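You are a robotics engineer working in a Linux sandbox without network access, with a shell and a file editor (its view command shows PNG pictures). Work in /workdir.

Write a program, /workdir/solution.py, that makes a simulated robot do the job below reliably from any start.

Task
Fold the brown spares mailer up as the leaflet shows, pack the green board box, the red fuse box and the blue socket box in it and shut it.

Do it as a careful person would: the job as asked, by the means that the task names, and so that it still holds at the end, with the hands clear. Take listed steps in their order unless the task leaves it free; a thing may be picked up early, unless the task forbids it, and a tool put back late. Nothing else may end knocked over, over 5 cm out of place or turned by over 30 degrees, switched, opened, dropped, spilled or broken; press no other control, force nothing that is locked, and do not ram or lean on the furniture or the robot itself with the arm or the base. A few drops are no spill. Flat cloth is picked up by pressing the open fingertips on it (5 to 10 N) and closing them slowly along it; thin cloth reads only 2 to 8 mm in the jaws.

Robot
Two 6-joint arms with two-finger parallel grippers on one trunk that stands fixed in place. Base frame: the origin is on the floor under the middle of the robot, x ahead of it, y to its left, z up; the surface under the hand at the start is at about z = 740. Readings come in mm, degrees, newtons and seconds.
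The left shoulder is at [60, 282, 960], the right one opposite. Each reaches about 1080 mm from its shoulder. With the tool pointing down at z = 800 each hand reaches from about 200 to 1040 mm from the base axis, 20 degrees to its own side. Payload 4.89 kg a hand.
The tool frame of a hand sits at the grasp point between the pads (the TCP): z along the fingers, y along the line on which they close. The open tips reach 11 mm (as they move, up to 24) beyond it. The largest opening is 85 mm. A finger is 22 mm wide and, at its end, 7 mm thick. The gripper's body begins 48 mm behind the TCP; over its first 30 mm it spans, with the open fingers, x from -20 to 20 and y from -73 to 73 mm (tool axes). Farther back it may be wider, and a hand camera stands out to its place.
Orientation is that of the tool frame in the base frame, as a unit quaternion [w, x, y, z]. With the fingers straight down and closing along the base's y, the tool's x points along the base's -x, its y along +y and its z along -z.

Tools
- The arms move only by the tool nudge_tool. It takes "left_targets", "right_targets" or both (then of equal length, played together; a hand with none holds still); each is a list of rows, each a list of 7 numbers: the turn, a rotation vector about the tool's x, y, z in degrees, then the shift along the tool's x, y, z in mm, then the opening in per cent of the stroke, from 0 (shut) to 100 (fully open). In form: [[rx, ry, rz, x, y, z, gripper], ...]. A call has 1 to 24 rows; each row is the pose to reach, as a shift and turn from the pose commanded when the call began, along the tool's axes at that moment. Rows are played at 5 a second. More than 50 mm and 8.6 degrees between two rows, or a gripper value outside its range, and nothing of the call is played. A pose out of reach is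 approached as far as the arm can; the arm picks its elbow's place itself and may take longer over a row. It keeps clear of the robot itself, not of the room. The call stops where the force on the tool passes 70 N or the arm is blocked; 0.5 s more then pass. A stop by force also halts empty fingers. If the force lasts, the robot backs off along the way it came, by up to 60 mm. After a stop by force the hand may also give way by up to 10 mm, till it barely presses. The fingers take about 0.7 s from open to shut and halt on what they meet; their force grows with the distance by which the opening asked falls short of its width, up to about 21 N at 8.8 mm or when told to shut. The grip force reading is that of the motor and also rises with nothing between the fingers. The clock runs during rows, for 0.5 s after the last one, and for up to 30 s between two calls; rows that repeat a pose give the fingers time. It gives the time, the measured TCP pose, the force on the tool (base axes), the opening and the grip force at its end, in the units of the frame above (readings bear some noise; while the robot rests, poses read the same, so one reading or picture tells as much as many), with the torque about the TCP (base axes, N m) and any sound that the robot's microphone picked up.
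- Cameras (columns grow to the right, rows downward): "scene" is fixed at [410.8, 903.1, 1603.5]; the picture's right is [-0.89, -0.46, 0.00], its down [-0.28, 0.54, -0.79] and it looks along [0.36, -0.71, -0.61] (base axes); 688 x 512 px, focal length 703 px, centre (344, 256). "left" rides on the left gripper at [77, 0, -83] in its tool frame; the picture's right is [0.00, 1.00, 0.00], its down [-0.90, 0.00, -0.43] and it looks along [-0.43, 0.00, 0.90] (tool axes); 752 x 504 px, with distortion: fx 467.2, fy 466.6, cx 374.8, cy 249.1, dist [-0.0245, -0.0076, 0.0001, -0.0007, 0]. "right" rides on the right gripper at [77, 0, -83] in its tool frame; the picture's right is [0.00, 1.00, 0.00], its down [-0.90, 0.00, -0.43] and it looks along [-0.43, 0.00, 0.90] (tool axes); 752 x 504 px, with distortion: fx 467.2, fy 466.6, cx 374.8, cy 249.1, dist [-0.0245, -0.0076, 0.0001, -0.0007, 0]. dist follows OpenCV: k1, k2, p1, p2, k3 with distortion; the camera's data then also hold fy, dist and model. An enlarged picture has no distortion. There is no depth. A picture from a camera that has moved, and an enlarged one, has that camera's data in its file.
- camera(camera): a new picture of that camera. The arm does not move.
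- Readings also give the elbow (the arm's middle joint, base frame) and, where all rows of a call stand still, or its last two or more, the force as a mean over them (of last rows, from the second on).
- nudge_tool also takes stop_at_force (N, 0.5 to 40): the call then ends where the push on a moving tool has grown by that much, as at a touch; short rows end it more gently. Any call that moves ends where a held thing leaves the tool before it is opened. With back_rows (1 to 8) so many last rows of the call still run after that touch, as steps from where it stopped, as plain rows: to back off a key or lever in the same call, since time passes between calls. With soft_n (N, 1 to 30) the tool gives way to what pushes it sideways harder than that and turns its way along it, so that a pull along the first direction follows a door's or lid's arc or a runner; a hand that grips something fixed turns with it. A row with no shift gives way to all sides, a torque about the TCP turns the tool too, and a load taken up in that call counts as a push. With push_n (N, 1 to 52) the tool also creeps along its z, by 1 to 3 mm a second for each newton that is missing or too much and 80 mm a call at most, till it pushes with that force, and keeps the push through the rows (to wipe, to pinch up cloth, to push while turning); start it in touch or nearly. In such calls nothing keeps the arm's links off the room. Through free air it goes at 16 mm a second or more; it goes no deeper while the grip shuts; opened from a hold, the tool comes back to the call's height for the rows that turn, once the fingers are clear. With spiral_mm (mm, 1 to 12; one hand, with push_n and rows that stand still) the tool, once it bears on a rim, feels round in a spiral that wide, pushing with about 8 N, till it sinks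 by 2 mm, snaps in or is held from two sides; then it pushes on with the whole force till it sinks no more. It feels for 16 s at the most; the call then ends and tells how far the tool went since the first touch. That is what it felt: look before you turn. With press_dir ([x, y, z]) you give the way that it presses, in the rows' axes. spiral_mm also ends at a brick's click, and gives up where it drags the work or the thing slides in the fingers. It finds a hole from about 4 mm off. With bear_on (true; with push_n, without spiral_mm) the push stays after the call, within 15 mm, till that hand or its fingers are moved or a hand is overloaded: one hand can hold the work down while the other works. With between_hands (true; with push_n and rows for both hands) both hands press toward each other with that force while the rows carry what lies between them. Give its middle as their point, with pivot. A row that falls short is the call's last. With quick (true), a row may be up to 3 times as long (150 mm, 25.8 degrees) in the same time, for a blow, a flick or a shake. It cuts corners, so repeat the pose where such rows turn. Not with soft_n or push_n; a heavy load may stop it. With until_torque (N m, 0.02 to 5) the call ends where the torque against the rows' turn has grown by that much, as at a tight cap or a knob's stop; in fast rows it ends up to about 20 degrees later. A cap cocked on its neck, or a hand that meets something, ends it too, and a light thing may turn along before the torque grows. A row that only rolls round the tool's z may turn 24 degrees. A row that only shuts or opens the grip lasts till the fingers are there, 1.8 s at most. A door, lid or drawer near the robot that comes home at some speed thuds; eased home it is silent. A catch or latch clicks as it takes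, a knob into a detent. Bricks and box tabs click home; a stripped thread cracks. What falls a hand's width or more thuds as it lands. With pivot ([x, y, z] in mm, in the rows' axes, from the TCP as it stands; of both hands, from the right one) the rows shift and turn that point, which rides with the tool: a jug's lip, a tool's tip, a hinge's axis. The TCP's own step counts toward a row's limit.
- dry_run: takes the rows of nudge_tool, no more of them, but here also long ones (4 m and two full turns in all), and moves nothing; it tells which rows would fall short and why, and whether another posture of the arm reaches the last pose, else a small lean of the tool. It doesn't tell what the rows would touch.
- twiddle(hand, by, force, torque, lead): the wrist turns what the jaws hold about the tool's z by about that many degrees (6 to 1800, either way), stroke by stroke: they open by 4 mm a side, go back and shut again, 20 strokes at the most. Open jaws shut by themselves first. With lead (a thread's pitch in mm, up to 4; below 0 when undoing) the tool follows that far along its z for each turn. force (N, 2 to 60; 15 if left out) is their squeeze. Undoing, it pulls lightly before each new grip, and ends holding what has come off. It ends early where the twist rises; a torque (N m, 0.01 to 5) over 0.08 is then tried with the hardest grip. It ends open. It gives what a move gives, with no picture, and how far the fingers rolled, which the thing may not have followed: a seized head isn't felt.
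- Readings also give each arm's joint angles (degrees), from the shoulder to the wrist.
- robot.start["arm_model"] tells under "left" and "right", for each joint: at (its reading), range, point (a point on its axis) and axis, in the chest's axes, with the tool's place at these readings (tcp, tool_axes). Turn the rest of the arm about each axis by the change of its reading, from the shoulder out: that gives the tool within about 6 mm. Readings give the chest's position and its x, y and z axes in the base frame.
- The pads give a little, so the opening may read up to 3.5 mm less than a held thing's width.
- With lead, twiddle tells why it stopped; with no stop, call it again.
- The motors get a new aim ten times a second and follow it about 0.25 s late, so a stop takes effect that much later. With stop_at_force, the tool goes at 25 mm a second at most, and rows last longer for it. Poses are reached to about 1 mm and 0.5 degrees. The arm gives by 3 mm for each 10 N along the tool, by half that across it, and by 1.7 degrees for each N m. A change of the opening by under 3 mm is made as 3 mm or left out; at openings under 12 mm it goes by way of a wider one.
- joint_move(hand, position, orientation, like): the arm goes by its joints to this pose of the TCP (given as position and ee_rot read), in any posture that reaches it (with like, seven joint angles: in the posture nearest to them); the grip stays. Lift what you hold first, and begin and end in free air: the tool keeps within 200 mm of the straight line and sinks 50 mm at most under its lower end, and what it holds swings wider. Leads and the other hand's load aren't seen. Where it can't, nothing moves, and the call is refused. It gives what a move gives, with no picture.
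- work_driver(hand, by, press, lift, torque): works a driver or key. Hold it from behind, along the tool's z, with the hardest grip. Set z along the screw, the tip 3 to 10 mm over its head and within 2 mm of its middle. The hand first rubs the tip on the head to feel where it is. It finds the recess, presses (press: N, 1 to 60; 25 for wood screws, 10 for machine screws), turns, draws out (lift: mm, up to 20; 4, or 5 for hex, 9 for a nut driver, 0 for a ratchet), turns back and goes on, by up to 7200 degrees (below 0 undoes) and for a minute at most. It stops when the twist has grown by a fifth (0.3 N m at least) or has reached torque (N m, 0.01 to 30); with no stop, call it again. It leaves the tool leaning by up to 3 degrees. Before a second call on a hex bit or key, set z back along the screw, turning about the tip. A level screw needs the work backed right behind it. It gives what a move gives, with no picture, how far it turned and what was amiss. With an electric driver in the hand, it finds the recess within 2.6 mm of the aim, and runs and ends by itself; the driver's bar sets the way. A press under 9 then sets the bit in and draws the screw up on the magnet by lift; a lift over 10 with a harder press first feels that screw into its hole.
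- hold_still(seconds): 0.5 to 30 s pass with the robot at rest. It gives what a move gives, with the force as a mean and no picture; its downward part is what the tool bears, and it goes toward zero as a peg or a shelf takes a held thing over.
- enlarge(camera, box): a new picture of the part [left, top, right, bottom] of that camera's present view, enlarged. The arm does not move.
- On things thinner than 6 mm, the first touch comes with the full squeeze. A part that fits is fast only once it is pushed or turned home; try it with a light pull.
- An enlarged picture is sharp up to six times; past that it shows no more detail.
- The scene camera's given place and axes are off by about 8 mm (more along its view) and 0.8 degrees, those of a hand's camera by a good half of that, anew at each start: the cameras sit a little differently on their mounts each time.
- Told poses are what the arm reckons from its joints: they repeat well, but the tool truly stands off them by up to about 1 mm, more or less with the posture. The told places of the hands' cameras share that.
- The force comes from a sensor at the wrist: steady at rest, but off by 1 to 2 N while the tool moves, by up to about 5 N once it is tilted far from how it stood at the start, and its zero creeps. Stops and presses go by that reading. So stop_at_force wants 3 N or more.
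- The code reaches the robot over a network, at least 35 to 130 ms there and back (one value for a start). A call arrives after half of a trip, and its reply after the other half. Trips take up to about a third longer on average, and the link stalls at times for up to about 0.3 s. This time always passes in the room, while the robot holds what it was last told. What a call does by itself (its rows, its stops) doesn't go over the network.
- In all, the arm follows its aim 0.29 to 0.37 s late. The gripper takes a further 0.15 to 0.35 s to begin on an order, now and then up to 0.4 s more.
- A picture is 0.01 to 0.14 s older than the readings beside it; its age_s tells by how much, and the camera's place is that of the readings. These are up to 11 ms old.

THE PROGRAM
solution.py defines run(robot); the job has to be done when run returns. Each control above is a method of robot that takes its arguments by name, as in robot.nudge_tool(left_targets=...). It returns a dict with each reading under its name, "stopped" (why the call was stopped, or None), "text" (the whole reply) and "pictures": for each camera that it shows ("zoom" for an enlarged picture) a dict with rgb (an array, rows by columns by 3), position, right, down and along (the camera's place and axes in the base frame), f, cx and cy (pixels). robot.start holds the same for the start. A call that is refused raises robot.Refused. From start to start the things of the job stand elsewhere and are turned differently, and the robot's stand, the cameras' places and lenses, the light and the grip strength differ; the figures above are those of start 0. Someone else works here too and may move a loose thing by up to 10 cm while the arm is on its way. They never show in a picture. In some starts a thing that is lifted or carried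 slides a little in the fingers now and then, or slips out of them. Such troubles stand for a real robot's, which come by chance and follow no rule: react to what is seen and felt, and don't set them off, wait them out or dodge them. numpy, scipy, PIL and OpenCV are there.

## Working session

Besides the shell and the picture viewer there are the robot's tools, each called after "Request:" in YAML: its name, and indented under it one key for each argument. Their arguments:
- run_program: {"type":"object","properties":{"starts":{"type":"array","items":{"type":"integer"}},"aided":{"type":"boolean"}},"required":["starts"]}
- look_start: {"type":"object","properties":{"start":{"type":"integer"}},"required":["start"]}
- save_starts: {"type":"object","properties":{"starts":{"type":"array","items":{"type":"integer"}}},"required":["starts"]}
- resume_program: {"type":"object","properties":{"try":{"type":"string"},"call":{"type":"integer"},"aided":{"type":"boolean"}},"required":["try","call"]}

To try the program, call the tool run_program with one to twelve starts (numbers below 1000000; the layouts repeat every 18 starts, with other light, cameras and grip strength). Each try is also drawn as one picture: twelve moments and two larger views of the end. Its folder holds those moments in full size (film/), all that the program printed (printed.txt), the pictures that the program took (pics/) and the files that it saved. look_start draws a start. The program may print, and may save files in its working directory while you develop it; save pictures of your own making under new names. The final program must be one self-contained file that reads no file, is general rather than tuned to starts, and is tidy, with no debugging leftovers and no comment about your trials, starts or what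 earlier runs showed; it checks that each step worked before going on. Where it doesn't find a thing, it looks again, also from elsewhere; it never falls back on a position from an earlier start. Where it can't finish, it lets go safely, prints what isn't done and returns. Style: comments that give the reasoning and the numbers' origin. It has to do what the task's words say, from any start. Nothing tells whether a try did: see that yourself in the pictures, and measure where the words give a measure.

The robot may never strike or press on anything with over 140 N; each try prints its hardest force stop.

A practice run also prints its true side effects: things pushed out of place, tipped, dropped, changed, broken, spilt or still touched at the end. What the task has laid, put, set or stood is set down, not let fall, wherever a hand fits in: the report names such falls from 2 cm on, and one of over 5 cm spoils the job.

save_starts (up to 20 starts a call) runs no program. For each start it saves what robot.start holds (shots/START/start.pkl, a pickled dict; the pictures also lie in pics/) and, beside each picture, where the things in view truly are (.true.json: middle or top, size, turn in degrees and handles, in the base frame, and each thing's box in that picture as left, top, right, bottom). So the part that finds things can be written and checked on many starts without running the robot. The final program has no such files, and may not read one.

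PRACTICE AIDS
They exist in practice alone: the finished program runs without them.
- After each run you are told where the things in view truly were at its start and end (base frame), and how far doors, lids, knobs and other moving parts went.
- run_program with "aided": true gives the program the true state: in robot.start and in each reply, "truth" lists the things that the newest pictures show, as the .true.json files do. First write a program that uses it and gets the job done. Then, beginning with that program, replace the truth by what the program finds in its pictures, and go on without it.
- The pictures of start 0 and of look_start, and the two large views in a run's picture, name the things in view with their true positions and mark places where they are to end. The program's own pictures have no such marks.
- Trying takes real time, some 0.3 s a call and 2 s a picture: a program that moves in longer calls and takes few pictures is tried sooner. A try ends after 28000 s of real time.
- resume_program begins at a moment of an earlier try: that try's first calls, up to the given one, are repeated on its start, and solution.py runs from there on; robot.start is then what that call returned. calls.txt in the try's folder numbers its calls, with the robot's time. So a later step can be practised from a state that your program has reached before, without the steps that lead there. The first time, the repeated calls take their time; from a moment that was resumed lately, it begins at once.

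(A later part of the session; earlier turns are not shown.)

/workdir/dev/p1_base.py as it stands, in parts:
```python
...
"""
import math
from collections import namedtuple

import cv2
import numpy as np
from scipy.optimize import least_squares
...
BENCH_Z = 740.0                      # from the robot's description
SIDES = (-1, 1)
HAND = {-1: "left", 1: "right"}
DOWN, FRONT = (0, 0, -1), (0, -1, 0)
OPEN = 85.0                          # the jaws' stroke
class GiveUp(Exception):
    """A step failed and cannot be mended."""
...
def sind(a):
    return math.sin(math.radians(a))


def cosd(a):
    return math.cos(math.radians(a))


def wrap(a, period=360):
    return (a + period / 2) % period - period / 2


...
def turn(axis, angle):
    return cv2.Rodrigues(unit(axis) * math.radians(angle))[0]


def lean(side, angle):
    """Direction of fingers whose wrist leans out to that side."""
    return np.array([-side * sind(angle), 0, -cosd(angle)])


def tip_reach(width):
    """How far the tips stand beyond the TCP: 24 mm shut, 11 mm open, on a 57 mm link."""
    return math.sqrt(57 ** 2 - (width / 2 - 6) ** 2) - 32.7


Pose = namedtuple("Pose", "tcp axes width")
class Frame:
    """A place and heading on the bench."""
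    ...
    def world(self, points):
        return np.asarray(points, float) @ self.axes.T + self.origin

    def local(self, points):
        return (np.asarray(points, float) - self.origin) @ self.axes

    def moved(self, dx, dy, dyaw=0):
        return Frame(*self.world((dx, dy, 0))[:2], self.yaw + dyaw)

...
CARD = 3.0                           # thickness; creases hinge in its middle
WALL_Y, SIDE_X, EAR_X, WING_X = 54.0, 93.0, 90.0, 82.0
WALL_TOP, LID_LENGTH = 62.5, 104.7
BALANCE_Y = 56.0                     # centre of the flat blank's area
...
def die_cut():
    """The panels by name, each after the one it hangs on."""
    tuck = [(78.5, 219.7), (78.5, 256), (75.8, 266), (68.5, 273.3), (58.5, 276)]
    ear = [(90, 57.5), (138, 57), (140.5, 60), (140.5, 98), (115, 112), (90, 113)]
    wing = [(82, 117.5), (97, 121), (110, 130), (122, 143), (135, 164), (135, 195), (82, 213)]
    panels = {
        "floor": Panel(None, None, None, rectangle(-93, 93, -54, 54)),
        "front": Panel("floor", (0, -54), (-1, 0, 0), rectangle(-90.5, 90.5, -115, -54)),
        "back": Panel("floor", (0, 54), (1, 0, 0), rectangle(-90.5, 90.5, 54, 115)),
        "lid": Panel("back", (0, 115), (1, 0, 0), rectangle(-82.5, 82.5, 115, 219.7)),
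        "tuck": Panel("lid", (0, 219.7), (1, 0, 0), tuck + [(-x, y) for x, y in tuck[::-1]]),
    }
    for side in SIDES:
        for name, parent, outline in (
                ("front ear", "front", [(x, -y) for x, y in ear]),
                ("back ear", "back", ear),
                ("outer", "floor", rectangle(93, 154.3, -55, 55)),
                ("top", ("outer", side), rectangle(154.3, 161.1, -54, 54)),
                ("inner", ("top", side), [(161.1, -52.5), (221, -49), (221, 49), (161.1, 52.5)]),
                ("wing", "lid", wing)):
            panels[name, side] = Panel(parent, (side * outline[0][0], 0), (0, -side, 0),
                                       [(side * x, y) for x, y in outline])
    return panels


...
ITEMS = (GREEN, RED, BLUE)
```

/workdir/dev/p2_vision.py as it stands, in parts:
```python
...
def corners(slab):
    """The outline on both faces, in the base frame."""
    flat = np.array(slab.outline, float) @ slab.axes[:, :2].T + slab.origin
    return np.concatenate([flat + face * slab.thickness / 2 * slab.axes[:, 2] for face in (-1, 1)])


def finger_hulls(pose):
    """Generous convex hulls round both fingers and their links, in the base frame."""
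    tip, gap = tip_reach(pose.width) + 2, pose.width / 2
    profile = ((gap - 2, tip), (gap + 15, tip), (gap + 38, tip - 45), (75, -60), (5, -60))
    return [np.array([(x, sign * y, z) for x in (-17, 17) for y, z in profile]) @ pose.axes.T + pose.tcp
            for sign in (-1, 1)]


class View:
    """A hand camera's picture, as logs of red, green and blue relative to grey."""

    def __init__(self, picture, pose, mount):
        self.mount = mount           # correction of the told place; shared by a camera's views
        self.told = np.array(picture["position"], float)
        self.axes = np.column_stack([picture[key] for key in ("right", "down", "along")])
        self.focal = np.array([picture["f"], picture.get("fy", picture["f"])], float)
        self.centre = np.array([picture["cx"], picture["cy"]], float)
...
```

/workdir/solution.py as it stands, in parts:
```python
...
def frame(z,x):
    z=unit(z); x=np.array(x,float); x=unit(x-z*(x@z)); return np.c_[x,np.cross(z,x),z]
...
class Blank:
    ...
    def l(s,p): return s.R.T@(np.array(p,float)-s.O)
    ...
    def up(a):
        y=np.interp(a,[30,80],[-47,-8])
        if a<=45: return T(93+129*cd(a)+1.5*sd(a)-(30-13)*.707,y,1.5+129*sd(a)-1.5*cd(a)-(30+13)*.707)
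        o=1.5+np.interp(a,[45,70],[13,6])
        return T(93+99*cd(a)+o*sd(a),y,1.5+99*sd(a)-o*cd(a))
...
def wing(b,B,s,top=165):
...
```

View /tmp/s.png

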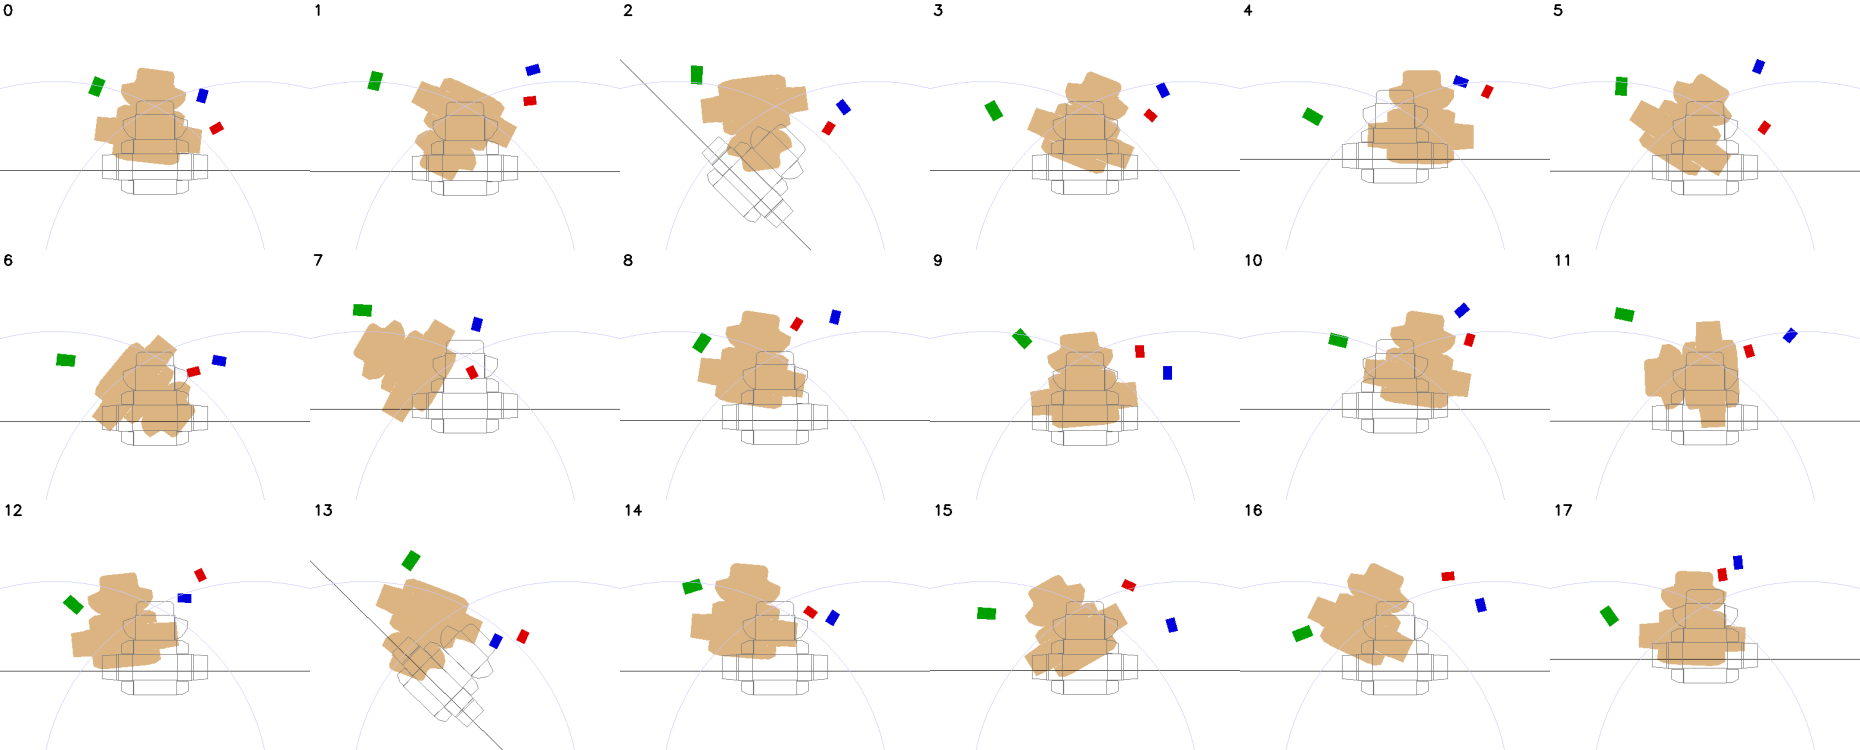

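```bash
cd /workdir; cat > dev/p3_hands.py <<'E'


# -------------------------------------------------------------------- moving

class Blocked(Exception):
    """A move met something that it should not have."""


def between(a, b, part):
    swing = Rotation.from_matrix(a.axes.T @ b.axes).as_rotvec()
    return Pose(a.tcp + (b.tcp - a.tcp) * part, a.axes @ cv2.Rodrigues(swing * part)[0], b.width)


def apart(a, b):
    """Distance and angle between two poses."""
    return np.linalg.norm(b.tcp - a.tcp), math.degrees(Rotation.from_matrix(a.axes.T @ b.axes).magnitude())


def jaws(pose, width):
    """The same wrist pose with another opening."""
    return pose._replace(width=width)


def backed(pose, distance):
    return pose._replace(tcp=pose.tcp - pose.axes[:, 2] * distance)


def raised(pose, height):
    return pose._replace(tcp=pose.tcp + (0, 0, height))


class Hands:
    """Moves the arms through absolute poses.  The robot wants each row relative to the
    pose last commanded, which in contact is not the one measured, so that is tracked."""

    def __init__(self, robot):
        self.robot = robot
        self.reply = robot.start
        self.aims = {side: self.pose(side) for side in SIDES}
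        self.mounts = {side: np.zeros(6) for side in SIDES}
        self.heard = ""

    def pose(self, side):
        name = HAND[side]
        w, x, y, z = self.reply[name + "_ee_rot"]
        return Pose(np.array(self.reply[name + "_position"], float),
                    Rotation.from_quat([x, y, z, w]).as_matrix(),
                    min(max(self.reply[name + "_grip_width"], 0), OPEN))

    def force(self, side):
        return np.array(self.reply[HAND[side] + "_wrist_force"], float)

    def rows(self, side, poses):
        aim = self.aims[side]
        return [[*Rotation.from_matrix(aim.axes.T @ pose.axes).as_rotvec(degrees=True).tolist(),
                 *((pose.tcp - aim.tcp) @ aim.axes).tolist(), float(100 * pose.width / OPEN)]
                for pose in poses]

    def divided(self, paths, step):
        """The paths cut into rows of at most step mm and 8 degrees, in time with each other."""
        tracks = {side: [self.aims[side]] for side in paths}
        for i in range(max(map(len, paths.values()))):
            legs = {side: (tracks[side][-1], path[min(i, len(path) - 1)]) for side, path in paths.items()}
            gaps = np.array([apart(*leg) for leg in legs.values()])
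            count = max(1, math.ceil((gaps / (step, 8)).max() - 1e-6))
            for side, leg in legs.items():
                tracks[side] += [between(*leg, (k + 1) / count) for k in range(count)]
        return {side: track[1:] for side, track in tracks.items()}

    def move(self, paths, step=40, touch=None):
        """Plays a list of poses for each side given.  With touch (N) it ends at a
        contact and returns whether there was one; else a contact raises Blocked."""
        tracks = self.divided(paths, step)
        options = {"stop_at_force": touch} if touch else {}
        while any(tracks.values()):
            played = {side: track[:24] for side, track in tracks.items()}
            self.reply = self.robot.nudge_tool(
                **{HAND[side] + "_targets": self.rows(side, poses) for side, poses in played.items()}, **options)
            self.heard += " ".join(re.findall(r"heard:.*", self.reply["text"]))
            if not self.reply["stopped"]:
                self.aims.update({side: poses[-1] for side, poses in played.items()})
                tracks = {side: track[24:] for side, track in tracks.items()}
                continue
            # A stop makes both hands aim at where they are, so one that pressed lets up.
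            intended, self.aims = self.aims, {s: jaws(self.pose(s), self.aims[s].width) for s in SIDES}
            if "left the tool" not in self.reply["stopped"]:
                if touch:
                    return True
                raise Blocked(self.reply["stopped"])
            # Card that slides off a finger counts as a lost hold: carry on from the next row.
            lags = sum(np.array([np.dot(apart(self.aims[side], pose), (1, 2)) for pose in poses])
                       for side, poses in played.items())
            rest = min(int(np.argmin(lags)) + 1, len(lags) - 1)
            tracks = self.divided({s: tracks[s][rest:] if s in tracks else [intended[s]] for s in SIDES}, 40)
        return False

    def reaches(self, side, poses):
        reply = self.robot.dry_run(**{HAND[side] + "_targets": self.rows(side, poses)})
        return "short" not in reply["text"]

    def wait(self, seconds):
        self.reply = self.robot.hold_still(seconds=seconds)

    def view(self, side):
        """A picture from that hand, which hangs in free air, where its aim can be checked."""
        pose = self.pose(side)
        if np.any(np.array(apart(pose, self.aims[side])) > (1.5, 0.7)):
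            self.aims[side] = jaws(pose, self.aims[side].width)
        picture = self.robot.camera(camera=HAND[side])["pictures"][HAND[side]]
        return View(picture, pose, self.mounts[side])

    def let_go(self):
        """Opens the fingers a little and draws them back, whatever they were doing."""
        self.aims = {side: jaws(self.pose(side), self.aims[side].width) for side in SIDES}
        for side in SIDES:
            pose = self.pose(side)
            loose = jaws(pose, min(pose.width + 16, OPEN))
            if pose.tcp[2] < BENCH_Z + 240:
                with suppress(Blocked):
                    self.move({side: [loose] * 4 + [backed(loose, 80), raised(backed(loose, 80), 60)]}, step=15)
E
cat > dev/p4_job.py <<'E'


# ------------------------------------------------------------------- the job

ROBOT = Frame(0, 0, -90)             # the robot's own place, with Y ahead as in the mailer's frame
ARM_BASE = {-1: np.array([60, 420]), 1: np.array([60, -420])}


def viewpoint(frame, side, bearing=50, pitch=42, distance=420, target=(0, 20, 50)):
    """Hand pose whose camera sees the target from that bearing (0 is the front) and that
    far off the vertical.  The camera is tilted by 25.5 degrees on the hand; 5 degrees
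    more keep the target clear of the fingers at the picture's bottom."""
    out = np.array([side * sind(bearing), -cosd(bearing), 0])
    tilt = pitch + 5 - 25.5
    axes = frame.pose(target, -out * sind(tilt) + np.multiply(DOWN, cosd(tilt)), out).axes
    camera = frame.world(target + distance * (out * sind(pitch) - np.multiply(DOWN, cosd(pitch))))
    return Pose(camera - axes @ (77, 0, -83), axes, OPEN)


def resting(side):
    """Out of the other hand's way."""
    return ROBOT.pose((side * 400, 520, 290), DOWN, FRONT, OPEN)


def span(first, last, step):
    """From first to last, both included, in steps of about that size."""
    return np.linspace(first, last, max(2, round(abs(last - first) / step) + 1))


def distance_to(outline, point):
    return -cv2.pointPolygonTest(np.array(outline, np.float32), tuple(map(float, point[:2])), True)


def flap_push(angle, radius, gap):
    """Fingertip place behind a flap: (along its flat position, toward where it folds).
    The leaning tip, 22 by 13 mm, covers 11 mm of the one way and 5 mm of the other."""
    behind = np.array([sind(angle), -cosd(angle)])
    return radius * np.array([cosd(angle), sind(angle)]) + behind * (CARD / 2 + gap + abs(behind) @ (5, 11))


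class Job:
    def __init__(self, robot):
        self.hands = Hands(robot)
        self.move = self.hands.move
        self.box = None              # the mailer's frame
        self.angles = {}             # its creases; flat where not named
        self.edge = None             # the bench's front edge
        self.station = None          # where the mailer is folded
        self.places = {}             # each item's frame when last seen
        self.lifter = -1             # the side whose hand lifts the lid

    # ---------------------------------------------------------------- looking

    def views(self, poses):
        self.move({side: [pose] for side, pose in poses.items()})
        return [self.hands.view(side) for side in poses]

    def survey_views(self, ahead=600, apart=200):
        return self.views({s: ROBOT.pose((s * apart, ahead, 330), DOWN, FRONT, OPEN) for s in SIDES})

    def survey(self):
        """Finds the blank and the bench's edge.  Seen from the front and from both sides,
        the blank's known outline also tells how the cameras truly sit on the hands."""
        mounts = list(self.hands.mounts.values())
        for ahead, apart in ((600, 200), (540, 160), (640, 300)):
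            for mount in mounts:
                mount[:] = 0
            views = self.survey_views(ahead, apart)
            box, _, fit = find_mailer(views, {}, mounts=mounts)
            if fit < 0.7:
                continue
            x, y, _ = ROBOT.local(box.world((0, BALANCE_Y, 0)))
            for bearing in (90, 35):
                views += self.views({s: viewpoint(ROBOT, s, bearing, target=(x, min(y, 760), 50)) for s in SIDES})
            self.box, _, fit = find_mailer(views, {}, box, mounts=mounts)
            self.edge, self.edge_strength = find_bench_edge(views, self.box.world((0, BALANCE_Y, 0)))
            if fit > 0.85 and self.edge:
                break
        else:
            raise GiveUp("the flat mailer or the bench's edge is not to be found")
        self.places = {item: find_item(views, item) for item in ITEMS}

        # Both arms work best straight ahead, and no nearer than 560 mm.
        def awkwardness(frame):
            return abs(frame.y) + 3 * max(0, 560 - math.hypot(frame.x, frame.y))
        self.station = min((self.edge.moved(x, 15) for x in range(-600, 600, 10)), key=awkwardness)

    def look(self, loose=()):
        """Measures the mailer's place and the loose creases; both hands end above its front corners."""
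        for bearing, distance in ((50, 420), (35, 480), (70, 480)):
            views = self.views({s: viewpoint(self.station, s, bearing, distance=distance) for s in SIDES})
            for guess in (self.box, None):
                box, angles, fit = find_mailer(views, self.angles, guess, loose)
                if fit > 0.7:
                    self.box, self.angles = box, angles
                    return views
        raise GiveUp("the mailer is not to be found in the shape that it should have")

    def achieve(self, what, step, loose, done, tries=3):
        """Does a step and looks at the result, until that is good."""
        for _ in range(tries):
            try:
                step()
            except Blocked:
                self.hands.let_go()
            self.look(loose)
            if done():
                return
        raise GiveUp(what)

    # ------------------------------------------------- the blank to the edge

    def drag_frames(self):
        """The blank's way: first to the edge, and only there round, clear of what stands behind."""
        start, end = (f.world((0, BALANCE_Y, 0)) for f in (self.box, self.station))
        swing = wrap(self.station.yaw - self.box.yaw)
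        slide = [(*(start + (end - start) * part)[:2], self.box.yaw) for part in span(0, 1, 0.1)]
        round_ = [(*end[:2], self.box.yaw + angle) for angle in span(0, swing, 5)]
        return [Frame(*middle).moved(0, -BALANCE_Y) for middle in slide + round_]

    def drag_blank(self):
        """Card grips a fingertip better than it does the bench, so two tips steer it."""
        frames = self.drag_frames()
        middle = self.box.world((0, BALANCE_Y, 0))
        side = -1 if middle[1] + self.station.y > 60 else 1
        # The tips stand 50 mm from their middle, and both need bench under them.
        middle += self.edge.axes[:, 1] * max(0, 62 - self.edge.local(middle)[1])
        spot = self.box.local(middle)[:2]
        # The wrist starts turned back by half the swing.
        twist = wrap(self.station.yaw - wrap(self.station.yaw - self.box.yaw) / 2 - self.box.yaw)

        def tips(frame, height):
            return frame.moved(*spot, twist).pose((0, 0, height), DOWN, FRONT, OPEN)

        self.move({side: [tips(self.box, 200)], -side: [resting(-side)]})
        self.move({side: [tips(self.box, 15)]})
        self.move({side: [tips(self.box, -3)]}, step=3)
        self.move({side: [tips(frame, -3) for frame in frames]}, step=10)
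        self.move({side: [tips(self.station, 30), tips(self.station, 200)]})
        self.box = self.station

    def at_station(self):
        x, y, _ = self.station.local(self.box.origin)
        return abs(x) < 25 and abs(y) < 5 and abs(wrap(self.box.yaw - self.station.yaw)) < 2

    def place_blank(self):
        self.achieve("the blank does not slide to the bench's edge", self.drag_blank, (), self.at_station, tries=7)

    # ------------------------------------------------------- front and back

    def press(self, side, x, y, z):
        """A shut hand that leans out to its side; aimed below the card it presses with about 30 N."""
        return self.box.pose((side * x, y, z), lean(side, 45))

    def fold_back(self):
        """The lid serves as the back wall's lever."""
        lifter, holder = self.lifter, -self.lifter

        def under(x, y, z):
            return self.box.pose((lifter * x, y, z), lean(lifter, 55))

        def behind(angle, x=None):
            x = x or np.interp(angle, (20, 70), (60, 40))
            return under(x, WALL_Y + 190 * cosd(angle), CARD / 2 + 190 * sind(angle))

        def swing(first, last):
            self.move({lifter: [behind(angle) for angle in span(first, last, 5)]})

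        if self.angles.get("back", 0) < 15:
            # Pressing the overhanging front tips the tuck up, and a finger slips under it.
            self.move({holder: [self.press(holder, 25, -100, z) for z in (60, 15)],
                       lifter: [under(120, 249, 120), under(110, 249, 14)]})
            self.move({holder: [self.press(holder, 25, -100, -13)]}, step=4)
            self.move({lifter: [under(60, 249, 14)]}, step=10)
            self.move({holder: [self.press(holder, 25, -100, 25)]}, step=5)
            # Held down close to it, the back crease is the one that breaks.
            self.move({holder: [self.press(holder, 10, 5, 30)]})
            self.move({holder: [self.press(holder, 10, 5, -6)]}, step=5)
            swing(10, 70)
            swing(70, 25)
            self.move({holder: [self.press(holder, 10, 5, 25)]})
        else:
            self.move({lifter: [raised(behind(25, 200), 120), behind(8, 200), behind(8)]})
        # The lid now sweeps over the floor, so the other hand holds a side panel.
        self.move({holder: [self.press(holder, 150, 5, 25)]})
        self.move({holder: [self.press(holder, 150, 5, -8)]}, step=5)
        swing(25, 145)
        self.hands.wait(12)
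        swing(145, 65)
        self.move({lifter: [under(200, 170, 200), under(220, -40, 240)],
                   holder: [self.press(holder, 150, 5, 40), self.press(holder, 200, -40, 160)]})
        self.angles["back"] = 80

    def fold_front(self):
        """The wall overhangs the bench, so a fingertip gets under it."""
        pusher, holder = -1, 1

        def push(y, z, x=15):
            # The place is that of the tip's upper edge, 11 mm from its middle.
            return self.box.pose((pusher * x, y - 11 * cosd(45), z - 11 * sind(45)), (0, 1, -1))

        def behind(angle):
            return push(-WALL_Y - 48 * cosd(angle) - CARD / 2 * sind(angle),
                        48 * sind(angle) + CARD / 2 * (1 - cosd(angle)))

        self.move({holder: [self.press(holder, 130, -5, 130), self.press(holder, 20, 5, 40)],
                   pusher: [push(-140, 100, 120), push(-140, -12)]})
        self.move({holder: [self.press(holder, 20, 5, -8)]}, step=5)
        self.move({pusher: [push(-105, -12)] + [behind(angle) for angle in span(0, 140, 10)]}, step=10)
        self.hands.wait(12)
        self.move({pusher: [behind(angle) for angle in span(140, 60, 10)] + [push(-120, 80)]}, step=10)
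        self.move({holder: [self.press(holder, 20, 5, 100), self.press(holder, 130, -30, 180)],
                   pusher: [push(-130, 140, 100)]})
        self.angles["front"] = 80

    def raise_walls(self):
        self.achieve("the back wall does not stay up", self.fold_back, ["back"],
                     lambda: self.angles["back"] > 72)
        self.achieve("the front wall does not stay up", self.fold_front, ["back", "front"],
                     lambda: self.angles["front"] > 72)

    # ------------------------------------------------------------------ ears

    def fold_ear(self, side, end):
        """Sweeps the back (end 1) or front (end -1) ear in.  The front wall is held upright."""
        wall, tilt = (self.angles["back"], 58) if end > 0 else (90, 50)

        def behind(angle, gap=0, radius=None, out=0, up=0):
            radius = radius or np.interp(angle, (40, 80, 140), (35, 30, 40))
            height = np.interp(angle, (0, 100), (28, 22))
            x, inward = flap_push(angle, radius, gap)
            # At the back the wrist swings forward, to pass under the lid's wing.
            bearing = np.interp(angle, (40, 110), (0, 20 if end > 0 else 0))
            heading = turn((0, 0, -side), bearing)
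            return self.box.pose((side * (EAR_X + x + out), end * (WALL_Y + height * cosd(wall) - inward * sind(wall)),
                                  CARD / 2 + height * sind(wall) + inward * cosd(wall) + up),
                                 heading @ lean(side, tilt), heading @ FRONT)

        self.move({side: [behind(0, 14, out=70, up=60), behind(0, 14, out=35, up=10), behind(0, 14)]})
        self.move({side: [behind(angle) for angle in span(0, 155, 10)]}, step=10)
        self.hands.wait(5)
        self.move({side: [behind(angle, radius=40) for angle in span(155, 70, 15)]
                   + [behind(70, radius=45, out=50, up=30)]}, step=12)
        self.angles["back ear" if end > 0 else "front ear", side] = 88

    def fold_ears(self, side):
        """The other hand pinches the front wall.  That also lets it set the mailer where
        the side panels' front corners overhang the bench well."""
        holder = -side

        def pinch(y, width):
            return self.box.pose((holder * 25, y, 25), lean(holder, 30), (holder, 0, 0), width)

        around = -WALL_Y - 25 * cosd(self.angles["front"])
        self.move({holder: [backed(pinch(around, 50), 90), pinch(around, 50)]})
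        self.move({holder: [pinch(-WALL_Y, 0)] * 5}, step=5)
        self.fold_ear(side, 1)
        self.fold_ear(side, -1)
        self.box = self.station.moved(self.station.local(self.box.origin)[0], -5)
        self.move({holder: [pinch(-WALL_Y, 0)]}, step=3)
        self.move({holder: [pinch(-WALL_Y, 50)] * 3 + [pinch(around, 50), backed(pinch(around, 50), 100)],
                   side: [raised(self.hands.aims[side], 80)]})

    def turn_ears_in(self):
        for side in (1, -1):
            self.achieve("the ears do not stay in", lambda: self.fold_ears(side), ["back", "front"], lambda: True)

    # ------------------------------------------------------------ side walls

    def hold_ears(self, side):
        """Pinching both ears of a side and drawing them down pulls front and back wall
        upright, which the other side's wall needs to drop in between them."""
        along = np.array([0, sind(35), -cosd(35)])

        def pinch(height, width=0):
            return self.box.pose((side * EAR_X, 0, height) + 18.5 * along, along, FRONT, width)

        self.move({side: [backed(pinch(41, 40), 90), backed(pinch(41, 40), 50)]})
        self.move({side: [pinch(41, 40)] + [pinch(41)] * 4}, step=15)
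        self.move({side: [pinch(23), pinch(25)]}, step=2)
        self.box = self.box.moved(0, 7)             # the slanting pull carries the mailer back

    def wall_pinch(self, side, height, width=0):
        return self.box.pose((side * 89.6, -8, height), DOWN, FRONT, width)

    def roll_side(self, side):
        """Lifts the side panel, rolls it over the ears and ends pinching the double wall."""
        def inner_tip(x, y, z, tilt=45, width=0):
            # The place is that of the inner finger's tip.
            outward = np.array([side * cosd(tilt), 0, -sind(tilt)])
            return self.box.pose((side * x, y, z) + outward * width / 2, lean(side, tilt), FRONT, width)

        def lifting(angle):
            # The panel must swing as one, else the inner crease breaks first.  Up to 45 degrees
            # its end (129 mm out) rides on the finger's back; then the tip pushes, 99 mm out.
            if angle <= 45:
                radius, gap, shift = 129, CARD / 2, np.array([-12, 0, -30.4])
            else:
                radius, gap, shift = 99, CARD / 2 + np.interp(angle, (45, 70), (13, 6)), 0
            return inner_tip(*shift + np.array([SIDE_X + radius * cosd(angle) + gap * sind(angle),
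                                                np.interp(angle, (30, 80), (-47, -8)),
                                                CARD / 2 + radius * sind(angle) - gap * cosd(angle)]))

        self.move({side: [inner_tip(270, -47, 60)]})
        self.move({side: [inner_tip(245, -47, -38), inner_tip(210, -47, -38)]}, step=20)
        self.move({side: [lifting(angle) for angle in span(0, 90, 5)]}, step=15)
        # The jaws open into a V: the outer finger keeps the outer wall up while the inner
        # one rolls the rest over, follows it down and closes on it near its lower edge.
        roll = ((88, 100, 35, 20), (78, 97, 25, 40), (68, 90, 15, 50), (61, 80, 5, 55), (62, 68, 0, 55))
        down = ((64, 56, 48), (63, 44, 42), (62, 30, 36), (63, 16, 33), (71, 16, 25), (79, 18, 17))
        self.move({side: [inner_tip(x, -8, z, tilt, width) for x, z, tilt, width in roll]}, step=6)
        for x, z, width in down:
            self.move({side: [inner_tip(x, -8, z, 0, width)] * 2}, step=5)
        # Drawing the shut pinch down the wall drives its two tabs into their slots.
        self.hands.heard = ""
        for _ in range(3):
            self.move({side: [self.wall_pinch(side, 22)] * 4}, step=2)
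            self.move({side: [self.wall_pinch(side, 2), self.wall_pinch(side, 11)]}, step=2)
            if self.hands.heard.count("click") >= 2:
                break
            self.move({side: [self.wall_pinch(side, 11, 25)] * 3 + [self.wall_pinch(side, 18, 17)]}, step=3)
        else:
            raise GiveUp(f"the {HAND[side]} wall's tabs do not click into their slots")
        self.angles.update({("outer", side): 90, ("top", side): 85, ("inner", side): 95})

    def release(self, side):
        loose = jaws(self.hands.aims[side], 35)
        self.move({side: [loose] * 3 + [backed(loose, 100)]}, step=20)

    def lock_sides(self):
        self.hold_ears(1)
        self.roll_side(-1)
        self.release(1)
        self.roll_side(1)
        self.release(-1)
        # The floor needs bench under all of it before things are set on it.
        self.box = self.box.moved(0, 50)
        self.move({1: [self.wall_pinch(1, 11)]}, step=5)
        self.release(1)
        self.angles.update(front=90, back=90)
        self.look(["lid"])

    # --------------------------------------------------------------- the lid

    def tuck_pinch(self, side, angle=0, width=0):
        """Pinch on the tuck of the upright lid, with the tuck bent forward by that angle."""
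        outward = np.array([0, -sind(angle), cosd(angle)])
        return self.box.pose((side * 25, 55, WALL_TOP + LID_LENGTH) + 14 * outward, -outward, (side, 0, 0), width)

    def pinch_tuck(self, side):
        around = self.tuck_pinch(side, 0, 50)
        self.move({side: [backed(around, 90), backed(around, 50)]})
        self.move({side: [around] + [self.tuck_pinch(side)] * 4}, step=15)

    def fold_wing(self, side):
        def behind(angle, gap=0, radius=38, out=0, up=0):
            x, inward = flap_push(angle, radius, gap)
            return self.box.pose((side * (WING_X + x + out), 55 - inward, 122 + up), lean(side, 58))

        self.move({side: [behind(0, 14, out=100, up=80)]})
        self.pinch_tuck(-side)
        self.move({side: [behind(0, 14, out=35, up=10), behind(0, 14)]})
        self.move({side: [behind(angle) for angle in span(0, 165, 10)]}, step=10)
        self.hands.wait(8)
        self.move({side: [behind(angle, radius=40) for angle in span(165, 70, 15)]
                   + [behind(70, radius=45, out=70, up=30)]}, step=12)
        self.release(-side)
        self.angles["wing", side] = 95

    def turn_wings_in(self):
        for side in (1, -1):
            self.achieve("a wing does not stay in", lambda: self.fold_wing(side), ["lid", ("wing", side)],
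                         lambda: self.angles["wing", side] > 85)

    def shut_lid(self):
        """The right hand bends the tuck and steers it in; the left holds the mailer down."""
        outward = (1, 0, 0)
        hinge = np.array([20, 55, WALL_TOP])

        def on_wall(height):
            return self.box.pose((-99, 0, WALL_TOP - 1 + height), lean(-1, 25), (-1, 0, 0), 70)

        def astride(front, height, width):
            return self.box.pose((20, front + width / 2, height), DOWN, outward, width)

        def vee(angle):
            # The jaws straddle the ridge: the front tip holds the tuck at 114 degrees, 35 mm
            # from its crease, the back tip lies on the lid.  From 38 degrees on they turn with it.
            lid = min(angle, 38)
            ridge = LID_LENGTH * np.array([-sind(lid), cosd(lid)])
            tuck = lid + 114
            front, height = ridge + (-35 * sind(tuck) - CARD / 2 * cosd(tuck), 35 * cosd(tuck) - CARD / 2 * sind(tuck))
            back = ridge[0] + (max(ridge[1] - height, 0) * sind(lid) + CARD / 2) / cosd(lid)
            swing = turn(outward, angle - lid)
            return self.box.pose(hinge + swing @ (0, (front + back) / 2, height), swing @ DOWN, outward, back - front)

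        def on_lid(angle, width, tilt=0):
            # The back fingertip lies on the lid, 62 mm from the hinge.
            swing = turn(outward, tilt)
            tip = hinge + turn(outward, angle) @ (0, CARD / 2, 62) + swing @ (0, -width / 2, 0)
            return self.box.pose(tip, swing @ DOWN, outward, width)

        self.move({-1: [on_wall(60), on_wall(8)]})
        self.move({-1: [on_wall(-8)]}, step=3)
        # The tuck is bent only to a right angle: its springing back keeps the lid shut.
        self.pinch_tuck(1)
        self.move({1: [self.tuck_pinch(1, angle) for angle in span(5, 90, 5)]})
        self.hands.wait(3)
        eased = self.tuck_pinch(1, 55, 25)
        self.move({1: [self.tuck_pinch(1, 90, 25)] * 3 + [eased, backed(eased, 70),
                       astride(15, 260, 60), astride(20, 215, 60)]})
        self.move({1: [astride(20, 190, 55), astride(17, 175, 52), astride(17, 163, 48), astride(19, 152, 42)]}, step=6)
        for angle in (10, 20, 30, 40, 48, 54, 58, 62, 67):
            self.move({1: [vee(angle - 3), vee(angle)]}, step=5)
        for pose in (on_lid(68, 48, 15), on_lid(70, 60), on_lid(78, 75), on_lid(86, 75), on_lid(90, 75)):
            self.move({1: [pose] * 2}, step=4)
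        self.move({1: [raised(on_lid(90, 75), -3)]}, step=2)
        self.hands.wait(10)
        self.move({1: [raised(on_lid(90, 75), 15)]}, step=3)
        self.move({1: [raised(on_lid(90, 75), 150)], -1: [on_wall(150)]})
        self.hands.wait(5)
        self.angles.update(lid=90, tuck=90)

    def shut(self):
        self.achieve("the lid does not stay shut", self.shut_lid, ["lid"], lambda: self.angles["lid"] > 86, tries=1)
E
cat > dev/p5_run.py <<'E'


def run(robot):
    job = Job(robot)
    steps = [("finding the mailer", job.survey),
             ("sliding it to the bench's edge", job.place_blank),
             ("raising front and back wall", job.raise_walls),
             ("turning the ears in", job.turn_ears_in),
             ("locking the side walls", job.lock_sides),
             ("turning the wings in", job.turn_wings_in),
             ("shutting the lid", job.shut)]
    for i, (_, step) in enumerate(steps):
        try:
            step()
        except (GiveUp, Blocked, robot.Refused) as trouble:
            with suppress(robot.Refused):
                job.hands.let_go()
            print(f"Stopped: {trouble}.  Not done:", ", ".join(name for name, _ in steps[i:]))
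            return
    print("The mailer is folded, packed and shut.")
E
cat > dev/dbg.py <<'E'


# ======================= practice harness
import pickle, base64, time, sys, traceback
np.set_printoptions(precision=1, suppress=True, linewidth=250)
LOG = open('log.txt', 'w')
def log(*a): print(*a, file=LOG, flush=True)
G = dict(job=None, n=0, T={}, live=set(), scene=None)
def short(n): return ''.join(w[0] for w in n.split()) if ' ' in n else n
def tstate():
    T = G['T']; job = G['job']; m = T.get('brown spares mailer')
    if not m: return ''
    o = ''
    if job and job.box and 'brown spares mailer' in G['live']:
        c = job.box.local(m['centre']); o = 'M %.0f %.0f %.0f y%.1f t%.0f|' % (*c, wrap(m['yaw'] - job.box.yaw), m['tilt'])
    return o + ' '.join('%s=%.0f' % (short(n), t['now']) for n, t in sorted(T.items()) if 'now' in t and n in G['live'] and abs(t['now']) > 2.5)
class Proxy:
    def __init__(s, r): s._r = r; s.start = r.start; s.Refused = r.Refused; s.note(r.start)
    def note(s, r, add=False):
        t = r.get('truth')
        if t:
            if not add: G['live'] = set()
            for x in t:
                n = x['name'].replace('brown spares mailer ', ''); G['T'][n] = x; G['live'].add(n)
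    def __getattr__(s, name):
        f = getattr(s._r, name)
        def call(**kw):
            G['n'] += 1
            r = f(**kw); s.note(r, add=(name == 'camera' and G.get('last') == 'camera')); G['last'] = name
            fr = sys._getframe(1)
            while fr.f_back and fr.f_code.co_name in ('move', 'wait', 'view', 'views', 'swing', 'reaches', '<listcomp>'): fr = fr.f_back
            tag = '%3d %s:%d' % (G['n'], fr.f_code.co_name[:12], fr.f_lineno)
            job = G['job']
            if name in ('nudge_tool', 'hold_still') and job:
                B = job.box or ROBOT; o = ''
                for h in HAND.values():
                    if name == 'hold_still' or h + '_targets' in kw or np.linalg.norm(r[h + '_wrist_force']) > 4:
                        q = r[h + '_ee_rot']; R = Rotation.from_quat([*q[1:], q[0]]).as_matrix(); w = r[h + '_grip_width']
                        o += '|%s %d %d %d F%d %d %d w%.0f' % (h[0], *np.round(B.local(np.array(r[h + '_position']) + R[:, 2] * tip_reach(min(max(w, 0), 85)))), *np.round(np.array(r[h + '_wrist_force']) @ B.axes), w)
                extra = [l[:170] for l in r['text'].split('\n') if 'heard' in l or 'short' in l or 'reach' in l]
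                log(tag, o, '|', tstate(), *(['STOP', r['stopped'][:70]] if r['stopped'] else []), *extra)
            elif name == 'dry_run': log(tag, 'DRY', list(r.keys()) if G.setdefault('k', 0) == 0 else '', r['text'][:260].replace('\n', ' ')); G['k'] = 1
            elif name == 'camera':
                G.setdefault('pics', []).append((G['n'], kw['camera'], job and {s_: job.hands.pose(s_).width for s_ in SIDES}, r.get('truth')))
            return r
        return call
_find_mailer, _find_item, _edge = find_mailer, find_item, find_bench_edge
def find_mailer(views, angles, guess=None, loose=(), mounts=(), **kw):
    t0 = time.time(); box, a, fit = _find_mailer(views, angles, guess, loose, mounts, **kw); m = G['T'].get('brown spares mailer')
    o = 'SEE fit %.2f' % fit
    if box:
        o += ' at %.0f %.0f %.1f' % (box.x, box.y, box.yaw)
        if m: o += ' err %s %.1f' % (box.local(m['centre'])[:2], wrap(m['yaw'] - box.yaw))
        o += ' ' + ' '.join('%s=%.0f' % (n, a[n]) for n in loose)
    if mounts: o += ' mounts %s %s' % tuple(mounts)
    log(o, '|', tstate().split('|')[-1], 't%.1f' % (time.time() - t0)); return box, a, fit
def find_item(views, item, *a, **kw):
    g = _find_item(views, item, *a, **kw); t = G['T'].get(item.name)
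    log('ITEM', item.name, g and '%.0f %.0f %.0f' % (g.x, g.y, g.yaw), t and (('err %s %.0f' % (g.local(t['centre']), wrap(t['yaw'] - g.yaw, 180)) if g else t['centre']), 'tilt', t['tilt'], item.name in G['live']))
    return g
def find_bench_edge(*a):
    e = _edge(*a); f = e[0] if isinstance(e, tuple) else e
    log('EDGE', f and '%.1f %.1f %.2f' % (f.x, f.y, f.yaw), e[1:] if isinstance(e, tuple) else ''); return e
def shot(half=230):
    job = G['job']; rb = job.hands.robot
    if not G['scene']: G['scene'] = rb.camera(camera='scene')['pictures']['scene']
    c = G['scene']; P = job.box.world((0, 30, 50)) - c['position']; z = P @ c['along']
    u, v, r = c['cx'] + c['f'] * (P @ c['right']) / z, c['cy'] + c['f'] * (P @ c['down']) / z, half * c['f'] / z
    rb.enlarge(camera='scene', box=[int(b) for b in (max(0, u - r), max(0, v - r * .74), min(688, u + r), min(512, v + r * .74))])
SKIP = ('hands', 'move')
def freeze(job):
    def enc(v):
        if isinstance(v, Frame): return ('F', v.x, v.y, v.yaw)
        if isinstance(v, Item): return ('I', ITEMS.index(v))
        if isinstance(v, Pose): return ('P', v.tcp, v.axes, v.width)
        if isinstance(v, dict): return ('D', [(enc(k), enc(x)) for k, x in v.items()])
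        if isinstance(v, list): return ('L', [enc(x) for x in v])
        return ('V', v)
    return pickle.dumps(enc(dict({k: v for k, v in vars(job).items() if k not in SKIP}, aims=job.hands.aims, mounts=job.hands.mounts, n=G['n'])))
def thaw(job, blob):
    def dec(v):
        k = v[0]
        return Frame(*v[1:]) if k == 'F' else ITEMS[v[1]] if k == 'I' else Pose(*v[1:]) if k == 'P' else {dec(a): dec(b) for a, b in v[1]} if k == 'D' else [dec(x) for x in v[1]] if k == 'L' else v[1]
    d = dec(pickle.loads(blob)); job.hands.aims = d.pop('aims'); job.hands.mounts = d.pop('mounts'); G['n'] = d.pop('n'); vars(job).update(d)
_Job, _run = Job, run
STEPS = ['survey', 'clear_bench', 'place_blank', 'raise_walls', 'turn_ears_in', 'lock_sides', 'pack', 'turn_wings_in', 'shut']
class Job(_Job):
    def __init__(s, robot):
        super().__init__(robot); G['job'] = s
        if RESUME: thaw(s, base64.b64decode(RESUME[1]))
def _wrap(name):
    f = getattr(_Job, name)
    def g(s):
        if RESUME and STEPS.index(name) < STEPS.index(RESUME[0]): return
        if UNTIL and STEPS.index(name) > STEPS.index(UNTIL): return
        if name in OMIT: return
        log('=====', name, 'after call', G['n']); open('state_%s.pkl' % name, 'wb').write(freeze(s))
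        try: f(s)
        except Exception as e:
            log('FAILED', name, repr(e)); log(traceback.format_exc()[-900:]) if not isinstance(e, (GiveUp, Blocked)) else None
            if s.box: shot()
            raise
    return g
for _n in STEPS:
    if hasattr(_Job, _n): setattr(Job, _n, _wrap(_n))
def run(robot):
    try: _run(Proxy(robot))
    finally: pickle.dump(G.get('pics'), open('pics.pkl', 'wb')); log('END', G['n'])
E
cat > dev/mk.sh <<'E'
#!/bin/bash
# mk.sh [final] ; env: FROM="RUN step" UNTIL=step OMIT="a b" EXTRA=file
cd /workdir/dev; cat p1_base.py p2_vision.py p3_hands.py p4_job.py p5_run.py > /workdir/solution.py
if [ "$1" != final ]; then
python3 - >> /workdir/solution.py <<P
import os,glob,base64,sys,re
f=os.environ.get('FROM','').split(); r=None
if f:
    d=glob.glob('/workdir/runs/%s*'%f[0])[0]; r=(f[1],base64.b64encode(open(d+'/state_%s.pkl'%f[1],'rb').read()).decode())
    print(os.path.basename(d),[l.strip() for l in open(d+'/log.txt') if l.startswith('===== '+f[1])],file=sys.stderr)
print('RESUME=%r; UNTIL=%r; OMIT=%r'%(r,os.environ.get('UNTIL'),os.environ.get('OMIT','').split()))
P
[ -n "$EXTRA" ] && cat $EXTRA >> /workdir/solution.py
cat dbg.py >> /workdir/solution.py
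fi
python3 -m py_compile /workdir/solution.py
E
python3 - <<'E'
s=open('/workdir/dev/p1_base.py').read()
s=s.replace('import math\nfrom collections import namedtuple\n','import math\nimport re\nfrom collections import namedtuple\nfrom contextlib import suppress\n')
open('/workdir/dev/p1_base.py','w').write(s)
s=open('/workdir/dev/p2_vision.py').read()
old=s[s.index("    tip, gap = tip_reach(pose.width) + 2"):s.index("class View:")]
new='''    tip, gap = tip_reach(pose.width) + 1, pose.width / 2
    profile = ((gap - 2, tip, 13), (gap + 10, tip, 13), (gap + 17, tip - 12, 13), (gap + 35, tip - 50, 15),
               (gap - 2, tip - 45, 15))
    return [np.array([(a * x, sign * y, z) for y, z, x in profile for a in (-1, 1)]) @ pose.axes.T + pose.tcp
            for sign in (-1, 1)]


'''
s=s.replace(old,new)
open('/workdir/dev/p2_vision.py','w').write(s)
E
dev/mk.sh; grep -h -m2 "heard" runs/027*/log.txt | cut -c1-300 | tail -2
```

```text
drag2 |l [-90 -8 15] F[-3 -8 30] w9  |M 0 7 1 y-90 t0| fw=87 lbe=90 lfe=90 liw=100 low=90 lwt=80 rbe=90 rfe=89 riw=1 row=1 heard: click, click
drag2 |r [90 -7 14] F[5 -4 29] w10  |M 0 9 2 y-90 t0| fw=88 lbe=90 lfe=90 liw=99 low=90 lwt=81 rbe=90 rfe=90 riw=100 row=90 rwt=80 heard: click, click
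```

Request:
run_program:
  starts: [0]
  aided: true

```text
start 0: the program ran to its end; ended at 126 s after 67 calls; force stops 0; side effects: none; picture: runs/030_start0/film.png
truly, at the start (base frame, mm): brown spares mailer middle [733.0, 28.0, 741.0], turned -97.0 degrees; green board box middle [936.0, 244.0, 748.0], turned 158.0 degrees; brown spares mailer inside top [737.0, 27.0, 743.0], turned -97.0 degrees; red fuse box middle [762.0, -258.0, 748.0], turned -60.0 degrees; blue socket box middle [898.0, -198.0, 748.0], turned -15.0 degrees; brown spares mailer right inner wall middle [709.0, -162.0, 741.0], turned to 0.0 degrees (shut 90.0, open 0.0); brown spares mailer left inner wall middle [758.0, 217.0, 741.0], turned to 0.0 degrees (shut 90.0, open 0.0); brown spares mailer left front ear middle [665.0, 151.0, 741.0], turned to -0.0 degrees (shut 90.0, open 0.0); brown spares mailer right wall top middle [713.0, -129.0, 741.0], turned to 0.0 degrees (shut 90.0, open 0.0); brown spares mailer right front ear middle [637.0, -75.0, 741.0], turned to -0.0 degrees (shut 90.0, open 0.0); brown spares mailer left wall top middle [753.0, 184.0, 741.0], turned to 0.0 degrees (shut 90.0, open 0.0); brown spares mailer right outer wall middle [718.0, -96.0, 741.0], turned to -0.0 degrees (shut 90.0, open 0.0); brown spares mailer left outer wall middle [749.0, 151.0, 741.0], turned to -0.0 degrees (shut 90.0, open 0.0); brown spares mailer right back ear middle [801.0, -96.0, 741.0], turned to 0.0 degrees (shut 90.0, open 0.0); brown spares mailer left back ear middle [830.0, 130.0, 741.0], turned to 0.0 degrees (shut 90.0, open 0.0); brown spares mailer front wall middle [650.0, 38.0, 741.0], turned to 0.0 degrees (shut 90.0, open 0.0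)
truly, at the end (base frame, mm): brown spares mailer middle [598.0, 5.0, 742.0], turned -94.0 degrees; green board box middle [936.0, 244.0, 748.0], turned 158.0 degrees; brown spares mailer inside top [602.0, 5.0, 743.0], turned -94.0 degrees; red fuse box middle [762.0, -258.0, 748.0], turned -60.0 degrees; blue socket box middle [898.0, -198.0, 748.0], turned -15.0 degrees; brown spares mailer left front ear middle [524.0, 124.0, 742.0], turned to 0.0 degrees (shut 90.0, open 0.0); brown spares mailer right front ear middle [507.0, -102.0, 742.0], turned to 0.0 degrees (shut 90.0, open 0.0); brown spares mailer right wall top middle [587.0, -152.0, 742.0], turned to -0.0 degrees (shut 90.0, open 0.0); brown spares mailer right outer wall middle [589.0, -119.0, 742.0], turned to 0.0 degrees (shut 90.0, open 0.0); brown spares mailer right inner wall middle [585.0, -185.0, 742.0], turned to -0.0 degrees (shut 90.0, open 0.0); brown spares mailer left outer wall middle [607.0, 129.0, 742.0], turned to 0.0 degrees (shut 90.0, open 0.0); brown spares mailer left wall top middle [610.0, 163.0, 742.0], turned to -0.0 degrees (shut 90.0, open 0.0); brown spares mailer left inner wall middle [612.0, 196.0, 742.0], turned to -0.0 degrees (shut 90.0, open 0.0); brown spares mailer front wall middle [514.0, 11.0, 742.0], turned to 0.0 degrees (shut 90.0, open 0.0); brown spares mailer right back ear middle [673.0, -114.0, 742.0], turned to 0.0 degrees (shut 90.0, open 0.0); brown spares mailer left back ear middle [689.0, 113.0, 742.0], turned to 0.0 degrees (shut 90.0, open 0.0)
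truly, parts that move: brown spares mailer right inner wall turns from 90 (shut) to 0 (open) degrees: 0 at the start, 0 to 0 on the way, -0 at the end; brown spares mailer left inner wall turns from 90 (shut) to 0 (open) degrees: 0 at the start, 0 to 0 on the way, -0 at the end; brown spares mailer left front ear turns from 90 (shut) to 0 (open) degrees: -0 at the start, -0 to -0 on the way, 0 at the end; brown spares mailer right wall top turns from 90 (shut) to 0 (open) degrees: 0 at the start, 0 to 0 on the way, -0 at the end; brown spares mailer right front ear turns from 90 (shut) to 0 (open) degrees: -0 at the start, -0 to -0 on the way, 0 at the end; brown spares mailer left wall top turns from 90 (shut) to 0 (open) degrees: 0 at the start, 0 to 0 on the way, -0 at the end; brown spares mailer right outer wall turns from 90 (shut) to 0 (open) degrees: -0 at the start, -0 to -0 on the way, 0 at the end; brown spares mailer left outer wall turns from 90 (shut) to 0 (open) degrees: -0 at the start, -0 to -0 on the way, 0 at the end
Stopped: the blank does not slide to the bench's edge.  Not done: sliding it to the bench's edge, raising front and back wall, turning the ears in, locking the side walls, turning the wings in, shutting the lid
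```

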